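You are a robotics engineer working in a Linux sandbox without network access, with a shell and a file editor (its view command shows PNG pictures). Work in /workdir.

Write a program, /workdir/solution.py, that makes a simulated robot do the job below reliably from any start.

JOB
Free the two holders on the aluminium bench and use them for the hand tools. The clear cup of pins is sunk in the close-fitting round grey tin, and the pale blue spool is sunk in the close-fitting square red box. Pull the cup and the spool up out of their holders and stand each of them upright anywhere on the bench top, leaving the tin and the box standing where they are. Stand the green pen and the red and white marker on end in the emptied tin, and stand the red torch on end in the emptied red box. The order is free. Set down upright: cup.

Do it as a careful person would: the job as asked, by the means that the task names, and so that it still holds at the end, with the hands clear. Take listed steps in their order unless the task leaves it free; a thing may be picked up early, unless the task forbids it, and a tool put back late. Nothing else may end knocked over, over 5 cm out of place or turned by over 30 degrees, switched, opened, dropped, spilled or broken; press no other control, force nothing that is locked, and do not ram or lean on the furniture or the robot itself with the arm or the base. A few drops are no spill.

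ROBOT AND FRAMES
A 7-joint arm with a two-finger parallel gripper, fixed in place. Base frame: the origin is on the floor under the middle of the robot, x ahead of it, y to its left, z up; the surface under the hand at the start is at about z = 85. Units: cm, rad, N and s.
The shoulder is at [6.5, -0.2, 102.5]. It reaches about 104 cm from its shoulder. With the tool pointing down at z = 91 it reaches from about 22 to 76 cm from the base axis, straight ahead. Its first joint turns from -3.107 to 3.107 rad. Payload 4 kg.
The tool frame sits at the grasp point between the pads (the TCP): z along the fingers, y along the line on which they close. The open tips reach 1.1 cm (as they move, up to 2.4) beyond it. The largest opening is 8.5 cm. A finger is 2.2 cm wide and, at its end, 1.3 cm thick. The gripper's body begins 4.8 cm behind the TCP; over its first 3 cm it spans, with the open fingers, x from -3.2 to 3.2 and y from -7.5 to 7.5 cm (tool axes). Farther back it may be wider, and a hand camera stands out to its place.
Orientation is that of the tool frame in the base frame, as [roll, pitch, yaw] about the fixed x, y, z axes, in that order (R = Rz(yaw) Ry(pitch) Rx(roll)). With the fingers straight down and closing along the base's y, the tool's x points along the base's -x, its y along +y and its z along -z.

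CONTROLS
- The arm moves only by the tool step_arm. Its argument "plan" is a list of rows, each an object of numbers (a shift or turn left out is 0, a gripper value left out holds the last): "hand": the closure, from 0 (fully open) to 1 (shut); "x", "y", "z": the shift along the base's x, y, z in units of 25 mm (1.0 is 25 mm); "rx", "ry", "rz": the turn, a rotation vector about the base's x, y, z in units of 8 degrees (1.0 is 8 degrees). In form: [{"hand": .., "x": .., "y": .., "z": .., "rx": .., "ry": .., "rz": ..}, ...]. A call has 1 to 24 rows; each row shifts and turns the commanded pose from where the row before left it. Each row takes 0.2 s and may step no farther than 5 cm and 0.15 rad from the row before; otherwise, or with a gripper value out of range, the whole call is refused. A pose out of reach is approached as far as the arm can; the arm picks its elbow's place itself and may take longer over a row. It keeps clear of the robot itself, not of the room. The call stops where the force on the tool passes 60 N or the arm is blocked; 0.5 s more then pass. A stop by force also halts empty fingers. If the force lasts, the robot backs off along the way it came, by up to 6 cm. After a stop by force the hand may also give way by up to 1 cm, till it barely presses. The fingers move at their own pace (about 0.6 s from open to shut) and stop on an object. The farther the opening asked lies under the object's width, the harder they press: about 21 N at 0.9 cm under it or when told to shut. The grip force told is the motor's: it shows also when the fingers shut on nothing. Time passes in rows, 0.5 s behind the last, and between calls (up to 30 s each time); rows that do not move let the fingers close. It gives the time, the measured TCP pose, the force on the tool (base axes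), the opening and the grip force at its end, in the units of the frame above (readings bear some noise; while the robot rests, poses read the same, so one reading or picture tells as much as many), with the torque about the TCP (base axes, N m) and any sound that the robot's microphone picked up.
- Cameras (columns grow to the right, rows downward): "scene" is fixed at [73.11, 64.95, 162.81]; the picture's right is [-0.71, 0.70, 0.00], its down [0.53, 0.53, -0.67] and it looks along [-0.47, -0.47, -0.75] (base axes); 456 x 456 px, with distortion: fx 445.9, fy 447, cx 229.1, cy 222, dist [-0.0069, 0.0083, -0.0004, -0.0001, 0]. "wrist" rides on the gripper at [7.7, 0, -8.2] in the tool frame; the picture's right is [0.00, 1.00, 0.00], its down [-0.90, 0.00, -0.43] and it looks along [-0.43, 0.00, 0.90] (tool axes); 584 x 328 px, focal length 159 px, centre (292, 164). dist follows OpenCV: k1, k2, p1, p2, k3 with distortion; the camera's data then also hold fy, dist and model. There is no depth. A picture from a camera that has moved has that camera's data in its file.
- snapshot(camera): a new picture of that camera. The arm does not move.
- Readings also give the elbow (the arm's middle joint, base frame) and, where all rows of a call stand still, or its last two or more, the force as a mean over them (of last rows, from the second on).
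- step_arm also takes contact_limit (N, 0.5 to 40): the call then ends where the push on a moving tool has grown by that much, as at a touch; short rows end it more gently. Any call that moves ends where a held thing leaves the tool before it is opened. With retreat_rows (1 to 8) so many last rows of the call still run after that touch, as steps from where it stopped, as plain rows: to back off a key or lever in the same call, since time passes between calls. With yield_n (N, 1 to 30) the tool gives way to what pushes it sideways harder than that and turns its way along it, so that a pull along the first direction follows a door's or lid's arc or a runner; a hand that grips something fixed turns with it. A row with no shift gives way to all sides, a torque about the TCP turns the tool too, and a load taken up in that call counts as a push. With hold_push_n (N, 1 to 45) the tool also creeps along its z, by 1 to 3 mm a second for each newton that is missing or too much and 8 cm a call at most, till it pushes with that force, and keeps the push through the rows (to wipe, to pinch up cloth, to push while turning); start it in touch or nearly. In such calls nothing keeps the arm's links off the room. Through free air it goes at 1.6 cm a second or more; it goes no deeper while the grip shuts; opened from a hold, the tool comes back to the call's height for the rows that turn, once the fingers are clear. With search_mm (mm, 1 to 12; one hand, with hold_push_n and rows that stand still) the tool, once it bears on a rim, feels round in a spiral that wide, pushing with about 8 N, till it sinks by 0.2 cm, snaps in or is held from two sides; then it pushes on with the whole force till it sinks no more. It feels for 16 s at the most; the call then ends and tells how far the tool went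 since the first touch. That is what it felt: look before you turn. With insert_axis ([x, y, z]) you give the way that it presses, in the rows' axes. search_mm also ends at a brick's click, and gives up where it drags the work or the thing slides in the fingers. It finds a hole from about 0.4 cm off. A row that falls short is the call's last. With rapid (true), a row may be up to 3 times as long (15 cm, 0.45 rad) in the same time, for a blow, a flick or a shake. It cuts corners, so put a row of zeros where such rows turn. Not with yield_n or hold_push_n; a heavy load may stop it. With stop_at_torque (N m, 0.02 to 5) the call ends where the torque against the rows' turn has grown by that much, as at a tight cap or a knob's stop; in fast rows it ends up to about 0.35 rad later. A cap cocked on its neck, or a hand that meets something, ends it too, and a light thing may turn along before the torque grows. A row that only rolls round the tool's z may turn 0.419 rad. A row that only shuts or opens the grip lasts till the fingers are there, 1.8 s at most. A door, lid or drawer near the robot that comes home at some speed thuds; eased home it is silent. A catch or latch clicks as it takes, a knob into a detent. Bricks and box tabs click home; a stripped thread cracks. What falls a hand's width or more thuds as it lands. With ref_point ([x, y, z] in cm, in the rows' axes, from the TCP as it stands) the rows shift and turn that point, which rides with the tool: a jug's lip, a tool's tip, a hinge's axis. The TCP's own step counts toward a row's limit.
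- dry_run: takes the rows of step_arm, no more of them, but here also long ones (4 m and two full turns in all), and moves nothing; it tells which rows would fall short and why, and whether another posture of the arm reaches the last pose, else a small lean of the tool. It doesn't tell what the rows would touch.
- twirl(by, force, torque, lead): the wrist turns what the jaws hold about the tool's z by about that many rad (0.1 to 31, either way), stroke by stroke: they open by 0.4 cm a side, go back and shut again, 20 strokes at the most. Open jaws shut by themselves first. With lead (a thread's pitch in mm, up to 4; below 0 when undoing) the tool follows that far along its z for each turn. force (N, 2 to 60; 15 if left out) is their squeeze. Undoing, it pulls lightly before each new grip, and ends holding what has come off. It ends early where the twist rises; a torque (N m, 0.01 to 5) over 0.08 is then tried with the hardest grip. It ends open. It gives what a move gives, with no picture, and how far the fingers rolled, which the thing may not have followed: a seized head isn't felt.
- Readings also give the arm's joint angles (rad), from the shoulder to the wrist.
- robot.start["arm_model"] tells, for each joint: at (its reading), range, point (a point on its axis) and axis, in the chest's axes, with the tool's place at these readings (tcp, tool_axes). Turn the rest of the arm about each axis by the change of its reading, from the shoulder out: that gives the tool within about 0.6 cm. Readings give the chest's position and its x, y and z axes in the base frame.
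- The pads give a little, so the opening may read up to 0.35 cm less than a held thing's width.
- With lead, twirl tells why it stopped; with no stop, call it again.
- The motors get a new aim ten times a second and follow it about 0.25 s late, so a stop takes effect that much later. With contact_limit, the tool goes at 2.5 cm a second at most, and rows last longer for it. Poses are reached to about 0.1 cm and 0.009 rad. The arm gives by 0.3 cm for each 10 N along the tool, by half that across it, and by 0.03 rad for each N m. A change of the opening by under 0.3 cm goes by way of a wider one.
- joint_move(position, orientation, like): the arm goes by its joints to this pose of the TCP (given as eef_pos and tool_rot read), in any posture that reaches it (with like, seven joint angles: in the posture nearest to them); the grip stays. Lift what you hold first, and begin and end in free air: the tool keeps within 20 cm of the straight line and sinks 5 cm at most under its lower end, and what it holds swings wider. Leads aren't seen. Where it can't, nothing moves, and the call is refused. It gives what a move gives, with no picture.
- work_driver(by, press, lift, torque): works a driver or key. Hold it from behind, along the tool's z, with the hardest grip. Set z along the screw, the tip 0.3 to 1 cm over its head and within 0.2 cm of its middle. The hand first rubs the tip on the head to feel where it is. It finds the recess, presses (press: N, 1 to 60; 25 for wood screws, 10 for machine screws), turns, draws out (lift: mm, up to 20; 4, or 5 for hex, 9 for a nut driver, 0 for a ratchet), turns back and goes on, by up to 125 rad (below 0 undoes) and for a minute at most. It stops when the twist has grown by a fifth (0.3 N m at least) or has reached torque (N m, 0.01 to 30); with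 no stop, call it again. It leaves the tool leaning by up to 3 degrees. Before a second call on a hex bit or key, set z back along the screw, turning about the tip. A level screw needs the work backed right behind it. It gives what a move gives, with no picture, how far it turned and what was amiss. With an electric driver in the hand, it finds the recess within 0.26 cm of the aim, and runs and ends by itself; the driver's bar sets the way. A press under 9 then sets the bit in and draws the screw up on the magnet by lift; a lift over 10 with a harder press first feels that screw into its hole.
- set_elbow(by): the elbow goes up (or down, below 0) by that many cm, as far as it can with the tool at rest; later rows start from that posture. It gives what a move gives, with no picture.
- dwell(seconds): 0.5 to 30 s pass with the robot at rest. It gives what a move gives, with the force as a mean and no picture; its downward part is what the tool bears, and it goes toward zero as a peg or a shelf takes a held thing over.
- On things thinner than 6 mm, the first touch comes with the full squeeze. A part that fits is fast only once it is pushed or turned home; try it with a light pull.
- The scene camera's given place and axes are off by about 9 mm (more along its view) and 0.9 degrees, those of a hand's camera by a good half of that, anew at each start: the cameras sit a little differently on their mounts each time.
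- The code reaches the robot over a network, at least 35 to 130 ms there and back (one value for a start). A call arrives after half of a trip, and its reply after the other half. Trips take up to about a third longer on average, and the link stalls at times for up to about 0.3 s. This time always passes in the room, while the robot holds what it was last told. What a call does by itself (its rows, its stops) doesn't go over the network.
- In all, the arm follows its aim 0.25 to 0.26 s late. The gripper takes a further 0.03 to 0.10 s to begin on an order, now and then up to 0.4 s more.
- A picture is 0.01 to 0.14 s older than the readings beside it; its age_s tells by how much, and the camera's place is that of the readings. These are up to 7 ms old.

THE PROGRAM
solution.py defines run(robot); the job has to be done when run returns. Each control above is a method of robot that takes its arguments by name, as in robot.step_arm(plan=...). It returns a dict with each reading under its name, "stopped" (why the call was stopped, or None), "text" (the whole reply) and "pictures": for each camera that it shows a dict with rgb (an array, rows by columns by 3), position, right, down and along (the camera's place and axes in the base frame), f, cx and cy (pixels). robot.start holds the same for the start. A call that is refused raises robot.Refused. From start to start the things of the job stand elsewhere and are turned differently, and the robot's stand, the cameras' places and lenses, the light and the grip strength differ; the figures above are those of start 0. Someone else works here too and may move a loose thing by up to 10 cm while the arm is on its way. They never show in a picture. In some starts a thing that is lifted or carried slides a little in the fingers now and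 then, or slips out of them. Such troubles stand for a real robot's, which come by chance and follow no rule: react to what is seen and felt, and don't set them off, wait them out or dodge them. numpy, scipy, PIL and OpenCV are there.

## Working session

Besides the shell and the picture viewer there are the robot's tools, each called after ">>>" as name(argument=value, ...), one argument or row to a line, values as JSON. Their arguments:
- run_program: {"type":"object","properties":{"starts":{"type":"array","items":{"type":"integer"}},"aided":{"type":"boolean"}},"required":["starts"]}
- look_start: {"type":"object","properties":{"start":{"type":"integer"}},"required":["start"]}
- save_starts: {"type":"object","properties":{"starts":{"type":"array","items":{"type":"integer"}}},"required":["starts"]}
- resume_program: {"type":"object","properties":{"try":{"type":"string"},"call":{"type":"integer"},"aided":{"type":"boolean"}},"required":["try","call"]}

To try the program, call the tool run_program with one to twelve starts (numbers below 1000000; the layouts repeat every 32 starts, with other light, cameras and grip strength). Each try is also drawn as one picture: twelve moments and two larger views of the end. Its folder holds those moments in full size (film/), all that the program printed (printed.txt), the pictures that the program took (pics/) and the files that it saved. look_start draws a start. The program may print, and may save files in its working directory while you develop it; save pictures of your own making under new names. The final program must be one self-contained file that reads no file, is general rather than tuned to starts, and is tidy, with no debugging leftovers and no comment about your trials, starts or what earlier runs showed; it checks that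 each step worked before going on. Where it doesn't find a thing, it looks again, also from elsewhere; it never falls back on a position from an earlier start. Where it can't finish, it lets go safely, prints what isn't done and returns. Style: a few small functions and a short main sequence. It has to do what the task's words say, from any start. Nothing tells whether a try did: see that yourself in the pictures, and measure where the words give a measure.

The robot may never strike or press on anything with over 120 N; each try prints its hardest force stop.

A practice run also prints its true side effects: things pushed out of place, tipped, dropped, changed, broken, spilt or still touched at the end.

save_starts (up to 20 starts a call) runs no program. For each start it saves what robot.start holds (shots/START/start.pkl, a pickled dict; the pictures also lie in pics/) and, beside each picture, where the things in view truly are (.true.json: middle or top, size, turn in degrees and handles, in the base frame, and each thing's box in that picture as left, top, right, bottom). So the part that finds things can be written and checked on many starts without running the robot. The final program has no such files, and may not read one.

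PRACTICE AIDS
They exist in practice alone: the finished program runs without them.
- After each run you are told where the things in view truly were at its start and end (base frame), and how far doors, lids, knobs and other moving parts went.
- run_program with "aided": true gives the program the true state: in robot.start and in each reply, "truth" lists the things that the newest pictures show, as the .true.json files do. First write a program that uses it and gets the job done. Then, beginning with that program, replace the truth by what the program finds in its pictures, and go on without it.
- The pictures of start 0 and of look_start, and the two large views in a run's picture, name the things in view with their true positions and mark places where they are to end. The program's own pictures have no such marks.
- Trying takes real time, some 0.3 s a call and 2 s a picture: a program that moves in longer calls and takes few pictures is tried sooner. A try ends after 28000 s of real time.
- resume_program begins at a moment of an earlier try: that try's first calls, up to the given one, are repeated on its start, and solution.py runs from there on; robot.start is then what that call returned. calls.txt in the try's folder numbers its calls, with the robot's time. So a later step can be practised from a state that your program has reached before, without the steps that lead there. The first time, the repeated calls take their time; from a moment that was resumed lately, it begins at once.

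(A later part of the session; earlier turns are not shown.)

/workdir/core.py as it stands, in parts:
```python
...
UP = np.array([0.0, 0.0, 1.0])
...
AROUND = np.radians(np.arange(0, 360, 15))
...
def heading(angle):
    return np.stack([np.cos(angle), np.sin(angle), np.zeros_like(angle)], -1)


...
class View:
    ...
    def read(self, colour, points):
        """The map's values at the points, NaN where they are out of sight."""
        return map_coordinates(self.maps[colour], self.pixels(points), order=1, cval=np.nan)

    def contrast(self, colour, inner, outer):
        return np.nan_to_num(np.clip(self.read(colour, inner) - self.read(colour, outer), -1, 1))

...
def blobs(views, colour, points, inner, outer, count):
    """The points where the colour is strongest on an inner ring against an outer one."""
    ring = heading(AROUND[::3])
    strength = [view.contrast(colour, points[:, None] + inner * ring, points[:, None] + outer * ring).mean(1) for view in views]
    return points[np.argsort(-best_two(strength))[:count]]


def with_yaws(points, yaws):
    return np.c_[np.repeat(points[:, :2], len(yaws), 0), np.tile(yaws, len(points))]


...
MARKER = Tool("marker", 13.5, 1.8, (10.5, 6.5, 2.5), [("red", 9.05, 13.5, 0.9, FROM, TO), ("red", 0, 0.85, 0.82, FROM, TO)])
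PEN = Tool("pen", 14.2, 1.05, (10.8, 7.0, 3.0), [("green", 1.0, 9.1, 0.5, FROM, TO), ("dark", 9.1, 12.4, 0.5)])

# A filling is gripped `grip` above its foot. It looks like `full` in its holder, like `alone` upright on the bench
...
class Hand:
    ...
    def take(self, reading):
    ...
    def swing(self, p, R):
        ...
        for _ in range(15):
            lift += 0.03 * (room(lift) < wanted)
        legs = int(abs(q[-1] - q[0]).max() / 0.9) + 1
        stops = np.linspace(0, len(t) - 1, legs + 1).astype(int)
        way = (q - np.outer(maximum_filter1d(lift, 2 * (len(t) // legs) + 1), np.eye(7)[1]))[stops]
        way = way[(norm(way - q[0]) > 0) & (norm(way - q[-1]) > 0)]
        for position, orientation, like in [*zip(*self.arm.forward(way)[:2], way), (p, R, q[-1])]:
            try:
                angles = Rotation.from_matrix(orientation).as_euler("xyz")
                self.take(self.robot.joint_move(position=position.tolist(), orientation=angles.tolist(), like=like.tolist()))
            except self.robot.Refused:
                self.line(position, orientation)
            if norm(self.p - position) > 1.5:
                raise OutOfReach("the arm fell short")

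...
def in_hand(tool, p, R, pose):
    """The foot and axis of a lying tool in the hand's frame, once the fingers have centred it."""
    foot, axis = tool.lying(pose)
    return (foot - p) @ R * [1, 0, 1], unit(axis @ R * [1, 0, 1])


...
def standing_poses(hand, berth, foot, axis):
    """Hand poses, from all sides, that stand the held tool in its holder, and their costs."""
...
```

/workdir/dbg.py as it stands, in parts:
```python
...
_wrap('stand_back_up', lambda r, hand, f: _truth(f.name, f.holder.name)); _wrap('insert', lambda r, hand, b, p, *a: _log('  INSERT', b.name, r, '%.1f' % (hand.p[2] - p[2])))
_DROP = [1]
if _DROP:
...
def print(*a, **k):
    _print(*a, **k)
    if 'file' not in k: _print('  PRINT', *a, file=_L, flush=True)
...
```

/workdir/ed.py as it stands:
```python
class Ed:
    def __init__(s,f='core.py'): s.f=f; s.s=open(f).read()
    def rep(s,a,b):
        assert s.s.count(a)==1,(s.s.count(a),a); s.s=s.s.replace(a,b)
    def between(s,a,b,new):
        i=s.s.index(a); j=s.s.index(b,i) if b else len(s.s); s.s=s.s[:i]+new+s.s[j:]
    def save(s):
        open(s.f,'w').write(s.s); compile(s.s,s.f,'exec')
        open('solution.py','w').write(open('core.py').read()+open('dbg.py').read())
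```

>>> run_program(
  starts=[10,11,25,3,5,7,12,14],
  aided=true,
)

```text
start 10: the program ran to its end; ended at 180 s after 92 calls; force stops 0; side effects: none; picture: runs/020_start10/film.png
truly, at the start (base frame, cm): pin cup middle [38.2, 24.1, 89.7], turned -45.0 degrees; aluminium bench top top [47.0, 44.0, 85.0], turned -45.0 degrees; sleeving spool middle [53.7, 18.4, 90.1], turned -45.0 degrees; marker pen middle [32.9, 51.8, 85.9], turned -142.0 degrees; scrap tin middle [38.2, 24.1, 88.5], turned -45.0 degrees; pen middle [14.7, 34.1, 85.5], turned -56.0 degrees; torch middle [43.8, 5.0, 87.2], turned 90.0 degrees; reject box middle [53.7, 18.4, 87.9], turned -45.0 degrees; hopper lid middle [16.8, 75.2, 99.0], turned to -0.0 degrees (shut 0.0, open 112.0); backlight button middle [5.4, 73.8, 88.4], slid to -0.0 (shut 0.0, open 0.4)
truly, at the end (base frame, cm): pin cup middle [48.2, 41.5, 89.3], turned -37.0 degrees; aluminium bench top top [47.0, 44.0, 85.0], turned -45.0 degrees; sleeving spool middle [72.0, 24.0, 89.7], turned 74.0 degrees; marker pen middle [32.9, 51.8, 85.9], turned -142.0 degrees; scrap tin middle [38.2, 24.1, 88.5], turned -45.0 degrees; pen middle [14.7, 34.1, 85.5], turned -56.0 degrees; torch middle [43.8, 5.0, 87.2], turned 90.0 degrees; reject box middle [53.6, 18.3, 87.9], turned -45.0 degrees; hopper lid middle [16.8, 75.2, 99.0], turned to -0.0 degrees (shut 0.0, open 112.0)
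truly, parts that move: hopper lid turns from 0 (shut) to 112 (open) degrees: -0 at the start, -0 to -0 on the way, -0 at the end; backlight button slides from 0 (shut) to 4 (open) mm: -0 at the start, -0 to -0 on the way, -0 at the end; feed button slides from 0 (shut) to 4 (open) mm: -0 at the start, -0 to -0 on the way, -0 at the end; shake button slides from 0 (shut) to 4 (open) mm: -0 at the start, -0 to -0 on the way, -0 at the end
spool: it slipped out of the fingers
Done.

start 11: the program ran to its end; ended at 176 s after 91 calls; force stops 0; side effects: none; picture: runs/020_start11/film.png
truly, at the start (base frame, cm): pin cup middle [40.2, 30.5, 89.7], turned -45.0 degrees; aluminium bench top top [43.5, 40.5, 85.0], turned -45.0 degrees; sleeving spool middle [55.8, 24.8, 90.1], turned -45.0 degrees; marker pen middle [36.7, 56.9, 85.9], turned 1.0 degrees; scrap tin middle [40.2, 30.5, 88.5], turned -45.0 degrees; pen middle [24.6, 18.0, 85.5], turned 40.0 degrees; torch middle [43.4, -0.7, 87.2], turned -141.0 degrees; reject box middle [55.8, 24.8, 87.9], turned -45.0 degrees; pressed parts dish middle [68.9, 5.3, 85.4], turned -45.0 degrees
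truly, at the end (base frame, cm): pin cup middle [18.1, 36.5, 89.3], turned -15.0 degrees; aluminium bench top top [43.5, 40.5, 85.0], turned -45.0 degrees; sleeving spool middle [53.8, -8.6, 89.7], turned -70.0 degrees; marker pen middle [36.7, 56.9, 85.9], turned 1.0 degrees; scrap tin middle [40.2, 30.5, 88.5], turned -45.0 degrees; pen middle [24.6, 18.0, 85.5], turned 40.0 degrees; torch middle [43.3, -0.8, 87.2], turned -141.0 degrees; reject box middle [55.9, 24.8, 87.9], turned -45.0 degrees; hopper lid middle [13.3, 71.7, 99.0], turned to -0.0 degrees (shut 0.0, open 112.0); shake button middle [-0.5, 72.5, 88.4], slid to -0.0 (shut 0.0, open 0.4)
truly, parts that move: shake button slides from 0 (shut) to 4 (open) mm: -0 at the start, -0 to -0 on the way, -0 at the end; hopper lid turns from 0 (shut) to 112 (open) degrees: -0 at the start, -0 to -0 on the way, -0 at the end; backlight button slides from 0 (shut) to 4 (open) mm: -0 at the start, -0 to -0 on the way, -0 at the end; feed button slides from 0 (shut) to 4 (open) mm: -0 at the start, -0 to -0 on the way, -0 at the end
spool: it slipped out of the fingers
Done.

start 25: the program ran to its end; ended at 175 s after 89 calls; force stops 0; side effects: none; picture: runs/020_start25/film.png
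truly, at the start (base frame, cm): pin cup middle [33.3, 26.2, 89.7], turned -45.0 degrees; aluminium bench top top [39.9, 44.0, 85.0], turned -45.0 degrees; sleeving spool middle [48.9, 20.6, 90.1], turned -45.0 degrees; marker pen middle [22.8, 34.5, 85.9], turned 128.0 degrees; scrap tin middle [33.3, 26.2, 88.5], turned -45.0 degrees; pen middle [14.8, 28.9, 85.5], turned 114.0 degrees; torch middle [45.0, -0.1, 87.2], turned -170.0 degrees; reject box middle [48.9, 20.6, 87.9], turned -45.0 degrees; hopper lid middle [9.7, 75.2, 99.0], turned to -0.0 degrees (shut 0.0, open 112.0)
truly, at the end (base frame, cm): pin cup middle [37.7, 9.7, 89.3], turned -73.0 degrees; aluminium bench top top [39.9, 44.0, 85.0], turned -45.0 degrees; sleeving spool middle [23.6, 50.8, 89.7], turned -158.0 degrees; marker pen middle [22.8, 34.5, 85.9], turned 128.0 degrees; scrap tin middle [33.3, 26.2, 88.5], turned -45.0 degrees; pen middle [14.8, 28.9, 85.5], turned 114.0 degrees; torch middle [45.0, -0.1, 87.2], turned -170.0 degrees; reject box middle [48.9, 20.6, 87.9], turned -45.0 degrees; pressed parts dish middle [65.4, 8.9, 85.4], turned -45.0 degrees
truly, parts that move: hopper lid turns from 0 (shut) to 112 (open) degrees: -0 at the start, -0 to -0 on the way, -0 at the end; backlight button slides from 0 (shut) to 4 (open) mm: -0 at the start, -0 to -0 on the way, -0 at the end; shake button slides from 0 (shut) to 4 (open) mm: -0 at the start, -0 to -0 on the way, -0 at the end; feed button slides from 0 (shut) to 4 (open) mm: -0 at the start, -0 to -0 on the way, -0 at the end
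spool: it slipped out of the fingers
Done.

start 3: the program ran to its end; ended at 166 s after 88 calls; force stops 0; side effects: none; picture: runs/020_start3/film.png
truly, at the start (base frame, cm): pin cup middle [36.8, 41.0, 89.7], turned -45.0 degrees; sleeving spool middle [52.3, 35.4, 90.1], turned -45.0 degrees; marker pen middle [21.2, 37.5, 85.9], turned -159.0 degrees; scrap tin middle [36.8, 41.0, 88.5], turned -45.0 degrees; pen middle [3.5, 49.6, 85.5], turned 62.0 degrees; torch middle [36.6, 20.0, 87.2], turned 79.0 degrees; reject box middle [52.3, 35.4, 87.9], turned -45.0 degrees; hopper lid middle [16.8, 75.2, 99.0], turned to -0.0 degrees (shut 0.0, open 112.0); backlight button middle [5.4, 73.8, 88.4], slid to -0.0 (shut 0.0, open 0.4)
truly, at the end (base frame, cm): pin cup middle [22.7, 55.1, 89.3], turned -27.0 degrees; aluminium bench top top [47.0, 44.0, 85.0], turned -45.0 degrees; sleeving spool middle [57.8, -0.2, 89.7], turned 153.0 degrees; marker pen middle [21.2, 37.5, 85.9], turned -159.0 degrees; scrap tin middle [36.8, 41.0, 88.5], turned -45.0 degrees; pen middle [3.5, 49.6, 85.5], turned 62.0 degrees; torch middle [30.2, 18.0, 87.2], turned 83.0 degrees; reject box middle [52.4, 35.4, 87.9], turned -44.0 degrees; hopper lid middle [16.8, 75.2, 99.0], turned to -0.0 degrees (shut 0.0, open 112.0)
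truly, parts that move: hopper lid turns from 0 (shut) to 112 (open) degrees: -0 at the start, -0 to -0 on the way, -0 at the end; backlight button slides from 0 (shut) to 4 (open) mm: -0 at the start, -0 to -0 on the way, -0 at the end; shake button slides from 0 (shut) to 4 (open) mm: -0 at the start, -0 to -0 on the way, -0 at the end; feed button slides from 0 (shut) to 4 (open) mm: -0 at the start, -0 to -0 on the way, -0 at the end
spool: it slipped out of the fingers
spool: it was not seen upright on the bench
Done.

start 5: the program ran to its end; ended at 151 s after 84 calls; force stops 0; side effects: none; picture: runs/020_start5/film.png
truly, at the start (base frame, cm): pin cup middle [50.5, 27.3, 89.7], turned -45.0 degrees; aluminium bench top top [47.0, 44.0, 85.0], turned -45.0 degrees; sleeving spool middle [66.0, 21.7, 90.1], turned -45.0 degrees; marker pen middle [51.1, 48.5, 85.9], turned 57.0 degrees; scrap tin middle [50.5, 27.3, 88.5], turned -45.0 degrees; pen middle [39.2, 35.5, 85.5], turned 157.0 degrees; torch middle [63.9, -13.8, 87.2], turned -156.0 degrees; reject box middle [66.0, 21.7, 87.9], turned -45.0 degrees; pressed parts dish middle [72.5, 8.9, 85.4], turned -45.0 degrees
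truly, at the end (base frame, cm): pin cup middle [56.0, 4.6, 89.3], turned -73.0 degrees; aluminium bench top top [47.0, 44.0, 85.0], turned -45.0 degrees; sleeving spool middle [68.4, -4.0, 89.7], turned -124.0 degrees; marker pen middle [51.1, 48.5, 85.9], turned 57.0 degrees; scrap tin middle [50.5, 27.3, 88.5], turned -45.0 degrees; pen middle [39.2, 35.5, 85.5], turned 157.0 degrees; torch middle [63.9, -13.8, 87.2], turned -156.0 degrees; reject box middle [66.0, 21.7, 87.9], turned -45.0 degrees; hopper lid middle [16.8, 75.2, 99.0], turned to -0.0 degrees (shut 0.0, open 112.0)
truly, parts that move: hopper lid turns from 0 (shut) to 112 (open) degrees: -0 at the start, -0 to -0 on the way, -0 at the end; backlight button slides from 0 (shut) to 4 (open) mm: -0 at the start, -0 to -0 on the way, -0 at the end; shake button slides from 0 (shut) to 4 (open) mm: -0 at the start, -0 to -0 on the way, -0 at the end; feed button slides from 0 (shut) to 4 (open) mm: -0 at the start, -0 to -0 on the way, -0 at the end
spool: it slipped out of the fingers
Done.

start 7: the program ran to its end; ended at 225 s after 114 calls; force stops 0; side effects: none; picture: runs/020_start7/film.png
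truly, at the start (base frame, cm): pin cup middle [42.4, 35.4, 89.7], turned -45.0 degrees; aluminium bench top top [50.5, 40.5, 85.0], turned -45.0 degrees; sleeving spool middle [58.0, 29.7, 90.1], turned -45.0 degrees; marker pen middle [47.8, 55.5, 85.9], turned -177.0 degrees; scrap tin middle [42.4, 35.4, 88.5], turned -45.0 degrees; pen middle [29.3, 44.4, 85.5], turned -97.0 degrees; torch middle [31.0, 14.9, 87.2], turned 13.0 degrees; reject box middle [58.0, 29.7, 87.9], turned -45.0 degrees
truly, at the end (base frame, cm): pin cup middle [29.9, 28.1, 89.3], turned -40.0 degrees; aluminium bench top top [50.5, 40.5, 85.0], turned -45.0 degrees; sleeving spool middle [68.0, 13.4, 89.7], turned -98.0 degrees; marker pen middle [47.8, 55.5, 85.9], turned -177.0 degrees; scrap tin middle [42.4, 35.4, 88.5], turned -45.0 degrees; pen middle [29.3, 44.4, 85.5], turned -97.0 degrees; torch middle [31.0, 14.9, 87.2], turned 13.0 degrees; reject box middle [58.0, 30.7, 87.9], turned -46.0 degrees; hopper lid middle [20.3, 71.7, 99.0], turned to -0.0 degrees (shut 0.0, open 112.0); shake button middle [6.6, 72.6, 88.4], slid to -0.0 (shut 0.0, open 0.4)
truly, parts that move: hopper lid turns from 0 (shut) to 112 (open) degrees: -0 at the start, -0 to -0 on the way, -0 at the end; backlight button slides from 0 (shut) to 4 (open) mm: -0 at the start, -0 to -0 on the way, -0 at the end; shake button slides from 0 (shut) to 4 (open) mm: -0 at the start, -0 to -0 on the way, -0 at the end; feed button slides from 0 (shut) to 4 (open) mm: -0 at the start, -0 to -0 on the way, -0 at the end
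spool: it slipped out of the fingers
spool: it slipped out of the fingers
Done.

start 12: the program ran to its end; ended at 282 s after 144 calls; force stops 0; side effects: sleeve spool tipped; sleeve spool was dropped, not set down; picture: runs/020_start12/film.png
truly, at the start (base frame, cm): pin cup middle [59.0, 25.9, 89.7], turned -45.0 degrees; aluminium bench top top [54.1, 44.0, 85.0], turned -45.0 degrees; sleeving spool middle [74.5, 20.3, 90.1], turned -45.0 degrees; marker pen middle [32.3, 42.9, 85.9], turned 61.0 degrees; scrap tin middle [59.0, 25.9, 88.5], turned -45.0 degrees; pen middle [42.1, 20.9, 85.5], turned -67.0 degrees; torch middle [71.9, -4.0, 87.2], turned 141.0 degrees; reject box middle [74.5, 20.3, 87.9], turned -45.0 degrees
truly, at the end (base frame, cm): pin cup middle [52.9, 3.5, 89.3], turned -67.0 degrees; aluminium bench top top [54.1, 44.0, 85.0], turned -45.0 degrees; sleeving spool middle [80.0, 34.6, 88.4], turned -32.0 degrees; marker pen middle [32.3, 42.9, 85.9], turned 61.0 degrees; scrap tin middle [59.0, 25.9, 88.5], turned -45.0 degrees; pen middle [42.1, 20.9, 85.5], turned -67.0 degrees; torch middle [71.9, -4.0, 87.2], turned 141.0 degrees; reject box middle [74.5, 20.3, 87.9], turned -45.0 degrees; pressed parts dish middle [79.5, 8.9, 85.4], turned -45.0 degrees
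truly, parts that move: hopper lid turns from 0 (shut) to 112 (open) degrees: -0 at the start, -0 to -0 on the way, -0 at the end; backlight button slides from 0 (shut) to 4 (open) mm: -0 at the start, -0 to -0 on the way, -0 at the end; shake button slides from 0 (shut) to 4 (open) mm: -0 at the start, -0 to -0 on the way, -0 at the end; feed button slides from 0 (shut) to 4 (open) mm: -0 at the start, -0 to -0 on the way, -0 at the end
spool: it slipped out of the fingers
spool: there is no way to get at the spool
spool: there is no way to get at the spool
spool: there is no way to get at the spool
spool: there is no way to get at the spool
spool: there is no way to get at the spool
spool: there is no way to get at the spool
spool: there is no way to get at the spool
Not put in place: spool.

start 14: the program ran to its end; ended at 154 s after 83 calls; force stops 0; side effects: none; picture: runs/020_start14/film.png
truly, at the start (base frame, cm): pin cup middle [39.3, 25.2, 89.7], turned -45.0 degrees; aluminium bench top top [43.5, 40.5, 85.0], turned -45.0 degrees; sleeving spool middle [54.9, 19.5, 90.1], turned -45.0 degrees; marker pen middle [26.7, 19.7, 85.9], turned 19.0 degrees; scrap tin middle [39.3, 25.2, 88.5], turned -45.0 degrees; pen middle [16.9, 34.4, 85.5], turned 10.0 degrees; torch middle [56.4, 0.5, 87.2], turned 126.0 degrees; reject box middle [54.9, 19.5, 87.9], turned -45.0 degrees; hopper lid middle [13.3, 71.7, 99.0], turned to -0.0 degrees (shut 0.0, open 112.0); backlight button middle [1.9, 70.2, 88.4], slid to -0.0 (shut 0.0, open 0.4)
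truly, at the end (base frame, cm): pin cup middle [43.1, 11.3, 89.3], turned -65.0 degrees; aluminium bench top top [43.5, 40.5, 85.0], turned -45.0 degrees; sleeving spool middle [46.2, 46.8, 89.7], turned -19.0 degrees; marker pen middle [26.7, 19.7, 85.9], turned 19.0 degrees; scrap tin middle [39.3, 25.2, 88.5], turned -45.0 degrees; pen middle [16.9, 34.4, 85.5], turned 10.0 degrees; torch middle [56.4, 0.5, 87.2], turned 126.0 degrees; reject box middle [54.9, 19.5, 87.9], turned -45.0 degrees; pressed parts dish middle [68.9, 5.3, 85.4], turned -45.0 degrees
truly, parts that move: hopper lid turns from 0 (shut) to 112 (open) degrees: -0 at the start, -0 to -0 on the way, -0 at the end; backlight button slides from 0 (shut) to 4 (open) mm: -0 at the start, -0 to -0 on the way, -0 at the end; shake button slides from 0 (shut) to 4 (open) mm: -0 at the start, -0 to -0 on the way, -0 at the end; feed button slides from 0 (shut) to 4 (open) mm: -0 at the start, -0 to -0 on the way, -0 at the end
spool: it slipped out of the fingers
Done.
```

```bash
cd /workdir && for s in 10 11 25 3 5 7 12 14; do echo "== $s"; grep -E "TRUTH spool|FIND spool|DROP|HELD sp|PRINT|LOWER" runs/020_start$s/log.txt | tail -n +2 | cut -c1-110 | head -16; done
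```

```text
== 10
  HELD spool 6.68 tilt 0 cam -
  DROP 0.38
  PRINT spool: it slipped out of the fingers
  FIND spool look 14 n 5 [33.2, 15.2, -0.0] fit 0.27 err [-29.86, 6.74] 0 NONE
  FIND spool look 14 n 5 [63.7, 8.6, 2.4] fit 1.03 err [0.59, 0.06] 0 
  FIND spool look 15 n 1 [63.0, 8.4, 2.3] fit 0.84 err [-0.14, -0.11] 0 
  FIND spool look 16 n 1 [63.1, 8.4, 2.4] fit 0.84 err [-0.05, -0.12] 0 
  HELD spool 0.27 tilt 0 cam -
  LOWER -0.13 True
  FIND spool look 17 n 1 [72.1, 24.0, -0.0] fit 0.77 err [0.09, 0.01] 0 
  TRUTH spool [72.0, 24.0, 89.7] yaw 74.0 tilt 0 z [85.0, 94.5]
  PRINT Done.
  TRUTH spool [72.0, 24.0, 89.7] yaw 74.0 tilt 0 z [85.0, 94.5]
== 11
  HELD spool 6.77 tilt 0 cam -
  DROP 0.74
  PRINT spool: it slipped out of the fingers
  FIND spool look 14 n 5 [39.9, 5.0, -0.0] fit 0.25 err [-5.36, -1.72] 0 NONE
  FIND spool look 14 n 5 [45.2, 6.7, 0.3] fit 0.76 err [-0.1, 0.01] 0 
  FIND spool look 15 n 1 [45.0, 6.5, 0.3] fit 0.78 err [-0.32, -0.24] 0 
  FIND spool look 16 n 1 [45.0, 6.7, 0.3] fit 0.72 err [-0.32, 0.03] 0 
  HELD spool 0.33 tilt 0 cam -
  LOWER -0.36 True
  FIND spool look 17 n 1 [53.8, -8.6, 0.0] fit 0.95 err [0.04, -0.0] 0 
  TRUTH spool [53.8, -8.6, 89.7] yaw -70.0 tilt 0 z [85.0, 94.5]
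  PRINT Done.
  TRUTH spool [53.8, -8.6, 89.7] yaw -70.0 tilt 0 z [85.0, 94.5]
== 25
  HELD spool 6.75 tilt 0 cam -
  DROP 0.86
  PRINT spool: it slipped out of the fingers
  FIND spool look 14 n 5 [33.7, 35.5, -0.0] fit 0.34 err [-12.44, -2.12] 0 NONE
  FIND spool look 14 n 5 [45.8, 37.5, 2.1] fit 1.04 err [-0.27, -0.07] 0 
  FIND spool look 15 n 1 [46.1, 37.7, 2.2] fit 0.90 err [0.01, 0.07] 0 
  FIND spool look 16 n 1 [46.2, 37.7, 2.2] fit 0.89 err [0.08, 0.09] 0 
  HELD spool 0.28 tilt 0 cam -
  LOWER 0.01 True
  FIND spool look 17 n 1 [24.1, 51.2, -0.0] fit 0.70 err [0.53, 0.36] 0 
  TRUTH spool [23.6, 50.8, 89.7] yaw -158.0 tilt 0 z [85.0, 94.5]
  PRINT Done.
  TRUTH spool [23.6, 50.8, 89.7] yaw -158.0 tilt 0 z [85.0, 94.5]
== 3
  HELD spool 6.7 tilt 0 cam -
  DROP 0.59
  PRINT spool: it slipped out of the fingers
  FIND spool look 14 n 5 [42.4, 22.4, -0.0] fit 0.36 err [-2.91, 0.16] 0 NONE
  FIND spool look 14 n 5 [45.8, 21.9, 0.8] fit 0.87 err [0.46, -0.29] 0 
  FIND spool look 15 n 1 [45.0, 21.9, 0.8] fit 0.83 err [-0.26, -0.32] 0 
  FIND spool look 16 n 1 [45.0, 22.0, 0.8] fit 0.67 err [-0.28, -0.17] 0 
  HELD spool 0.29 tilt 0 cam -
  LOWER -0.05 True
  FIND spool look 17 n 1 [77.8, -13.8, -0.1] fit 0.26 err [20.03, -13.61] 0 NONE
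  FIND spool look 17 n 1 [59.0, 1.1, 0.7] fit 0.39 err [1.15, 1.26] 0 NONE
  PRINT spool: it was not seen upright on the bench
  FIND spool look 22 n 5 [58.1, -0.6, -0.1] fit 1.00 err [0.31, -0.43] 0 
  PRINT Done.
  TRUTH spool [57.8, -0.2, 89.7] yaw 153.0 tilt 0 z [85.0, 94.5]
== 5
  HELD spool 6.66 tilt 0 cam -
  DROP 0.86
  PRINT spool: it slipped out of the fingers
  FIND spool look 14 n 5 [57.0, 16.1, -0.1] fit 1.00 err [-0.02, 0.23] 0 
  FIND spool look 15 n 1 [56.9, 16.0, -0.1] fit 0.99 err [-0.09, 0.07] 0 
  FIND spool look 16 n 1 [56.9, 16.0, -0.0] fit 0.98 err [-0.1, 0.08] 0 
  HELD spool 6.66 tilt 0 cam -
  LOWER 0.50 True
  FIND spool look 17 n 1 [68.3, -3.9, -0.0] fit 1.00 err [-0.11, 0.05] 0 
  TRUTH spool [68.4, -4.0, 89.7] yaw -124.0 tilt 0 z [85.0, 94.5]
  PRINT Done.
  TRUTH spool [68.4, -4.0, 89.7] yaw -124.0 tilt 0 z [85.0, 94.5]
== 7
  HELD spool 6.77 tilt 0 cam -
  DROP 0.63
  PRINT spool: it slipped out of the fingers
  FIND spool look 14 n 5 [58.7, 30.9, 0.1] fit 0.96 err [0.77, 0.09] 0 
  HELD spool 6.71 tilt 0 cam -
  PRINT spool: it slipped out of the fingers
  FIND spool look 21 n 5 [58.5, 30.8, 0.1] fit 1.00 err [0.51, 0.09] 0 
  HELD spool 6.64 tilt 0 cam -
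  LOWER 0.08 True
  FIND spool look 24 n 1 [68.1, 13.5, -0.1] fit 0.94 err [0.14, 0.14] 0 
  TRUTH spool [68.0, 13.4, 89.7] yaw -98.0 tilt 0 z [85.0, 94.5]
  PRINT Done.
  TRUTH spool [68.0, 13.4, 89.7] yaw -98.0 tilt 0 z [85.0, 94.5]
== 12
  HELD spool 6.67 tilt 20 cam up
  DROP 0.49
  PRINT spool: it slipped out of the fingers
  FIND spool look 14 n 5 [62.1, 9.6, -0.0] fit 0.28 err [-17.88, -25.01] 0 NONE
  FIND spool look 14 n 5 [79.9, 34.9, 1.0] fit 0.66 err [-0.09, 0.29] 0 
  PRINT spool: there is no way to get at the spool
  FIND spool look 19 n 5 [51.1, 16.2, -0.1] fit 0.28 err [-28.85, -18.38] 0 NONE
  FIND spool look 19 n 5 [79.9, 35.0, 1.0] fit 0.72 err [-0.14, 0.4] 0 
  PRINT spool: there is no way to get at the spool
  FIND spool look 24 n 5 [50.2, 25.1, 0.1] fit 0.22 err [-29.76, -9.49] 0 NONE
  FIND spool look 24 n 5 [79.8, 35.0, 1.0] fit 0.58 err [-0.24, 0.43] 0 
  PRINT spool: there is no way to get at the spool
  FIND spool look 29 n 5 [56.8, 36.3, 0.0] fit 0.31 err [-23.16, 1.71] 0 NONE
  FIND spool look 29 n 5 [79.9, 35.0, 1.0] fit 0.65 err [-0.14, 0.37] 0 
  PRINT spool: there is no way to get at the spool
  FIND spool look 34 n 5 [51.2, 16.2, -0.1] fit 0.30 err [-28.84, -18.38] 0 NONE
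== 14
  HELD spool 6.69 tilt 0 cam -
  DROP 0.87
  PRINT spool: it slipped out of the fingers
  FIND spool look 14 n 5 [55.1, 29.5, -0.0] fit 0.98 err [-0.94, 0.16] 0 
  FIND spool look 15 n 1 [56.1, 29.2, -0.1] fit 0.89 err [0.12, -0.12] 0 
  FIND spool look 16 n 1 [56.2, 29.4, -0.0] fit 0.80 err [0.24, 0.06] 0 
  HELD spool 6.77 tilt 0 cam -
  LOWER 0.46 True
  FIND spool look 17 n 1 [46.3, 46.9, -0.0] fit 0.93 err [0.13, 0.11] 0 
  TRUTH spool [46.2, 46.8, 89.7] yaw -19.0 tilt 0 z [85.0, 94.5]
  PRINT Done.
  TRUTH spool [46.2, 46.8, 89.7] yaw -19.0 tilt 0 z [85.0, 94.5]
```

```bash
cd /workdir && awk 'length>120 {print NR": "length": "$0}' core.py
```

```text
162: 128:     strength = [view.contrast(colour, points[:, None] + inner * ring, points[:, None] + outer * ring).mean(1) for view in views]
255: 124:         poses = with_yaws(blobs(views, colour, points + self.radius * UP, 0, radius + 1.5, 400), np.arange(48) * np.pi / 24)
351: 122: TORCH = Tool("torch", 16.7, 2.95, (10.0, 12.5), [("red", 0, 3.95, 2.2, FROM), ("red", 5.95, 16.7, 1.45, TO)], slope=-0.06)
352: 124: MARKER = Tool("marker", 13.5, 1.8, (10.5, 6.5, 2.5), [("red", 9.05, 13.5, 0.9, FROM, TO), ("red", 0, 0.85, 0.82, FROM, TO)])
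626: 125:                 self.take(self.robot.joint_move(position=position.tolist(), orientation=angles.tolist(), like=like.tolist()))
880: 122:         later = [standing_poses(hand, berth, *in_hand(tool, p, R, pose))[2].min() for p, R in zip(ps[proper], Rs[proper])]
```

```bash
cd /workdir && python - <<'E'
from ed import Ed
e=Ed()
e.rep('''    ring = heading(AROUND[::3])
    strength = [view.contrast(colour, points[:, None] + inner * ring, points[:, None] + outer * ring).mean(1) for view in views]
''','''    rings = [points[:, None] + radius * heading(AROUND[::3]) for radius in (inner, outer)]
    strength = [view.contrast(colour, *rings).mean(1) for view in views]
''')
e.rep('''        poses = with_yaws(blobs(views, colour, points + self.radius * UP, 0, radius + 1.5, 400), np.arange(48) * np.pi / 24)
''','''        spots = blobs(views, colour, points + self.radius * UP, 0, radius + 1.5, 400)
        poses = with_yaws(spots, np.arange(48) * np.pi / 24)
''')
e.rep('(10.0, 12.5), [("red", 0, 3.95','(10.0, 12.5),\n             [("red", 0, 3.95')
e.rep('(10.5, 6.5, 2.5), [("red", 9.05','(10.5, 6.5, 2.5),\n              [("red", 9.05')
e.rep('(10.8, 7.0, 3.0), [("green"','(10.8, 7.0, 3.0),\n           [("green"')
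e.rep('''                angles = Rotation.from_matrix(orientation).as_euler("xyz")
                self.take(self.robot.joint_move(position=position.tolist(), orientation=angles.tolist(), like=like.tolist()))
''','''                angles = Rotation.from_matrix(orientation).as_euler("xyz").tolist()
                self.take(self.robot.joint_move(position=position.tolist(), orientation=angles, like=like.tolist()))
''')
e.rep('''        later = [standing_poses(hand, berth, *in_hand(tool, p, R, pose))[2].min() for p, R in zip(ps[proper], Rs[proper])]
''','''        holds = [in_hand(tool, p, R, pose) for p, R in zip(ps[proper], Rs[proper])]
        later = [standing_poses(hand, berth, *hold)[2].min() for hold in holds]
''')
e.save()
d=Ed('dbg.py'); d.rep('_DROP = [1]','_DROP = []'); d.save()
E
cat > summ.py <<'E'
import sys,glob,re
for run in sys.argv[1:]:
  for d in sorted(glob.glob('runs/%03d_start*'%int(run)),key=lambda d:int(d.split('start')[1])):
    L=open(d+'/log.txt').read().split('\n'); out=[]; minfit=1
    for l in L:
        w=l.split()
        if not w: continue
        if w[0]=='PRINT': out.append('['+' '.join(w[1:]).replace('its top end is hard to get at, so it is laid elsewhere first','aux').replace('it has shifted in the fingers, so it is laid down and taken anew','shift').replace('it slipped out of the fingers','slip')[:44]+']')
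        if w[0]=='HELD': out.append('%s%s%s'%(w[1][:2],w[4],w[6][0]))
        if w[0]=='LOWER' and (abs(float(w[1]))>0.6 or w[2]!='True'): out.append('low'+w[1])
        if w[0]=='SLIDE':
            v=eval(re.search(r'\[.*?\]',l).group())
            if max(map(abs,v))>0.7: out.append('SLIDE%s h%s dz%s'%(v,w[w.index('h')+1],w[w.index('dz')+1]))
        if w[0] in('SLIDE','CHANGE') and int(w[-1])>2: out.append('c'+w[-1])
        if w[0]=='PIVOT': out.append('P'+w[-1])
        if w[0]=='INSERT' and (w[2]!='True' or abs(float(w[3]))>0.8): out.append('ins'+w[3])
        if w[0]=='FIND' and 'NONE' not in l and float(w[w.index('fit')+1])<0.55: out.append('weak-%s%s'%(w[1],w[w.index('fit')+1]))
        if w[0]=='Traceback': out.append('CRASH')
        if w[0]=='CPU': out.append('cpu'+w[1])
    T=[l for l in L if l.startswith('  TRUTH')][-7:]
    top={l.split()[1]:eval(l[l.index(' z ')+3:])[1] for l in T}
    print(d.split('start')[1]+':',' '.join(out),' '.join('%s%.1f'%(k[:2],top[k]) for k in top if k not in('tin','box')))
E
```

```text
(no output)
```

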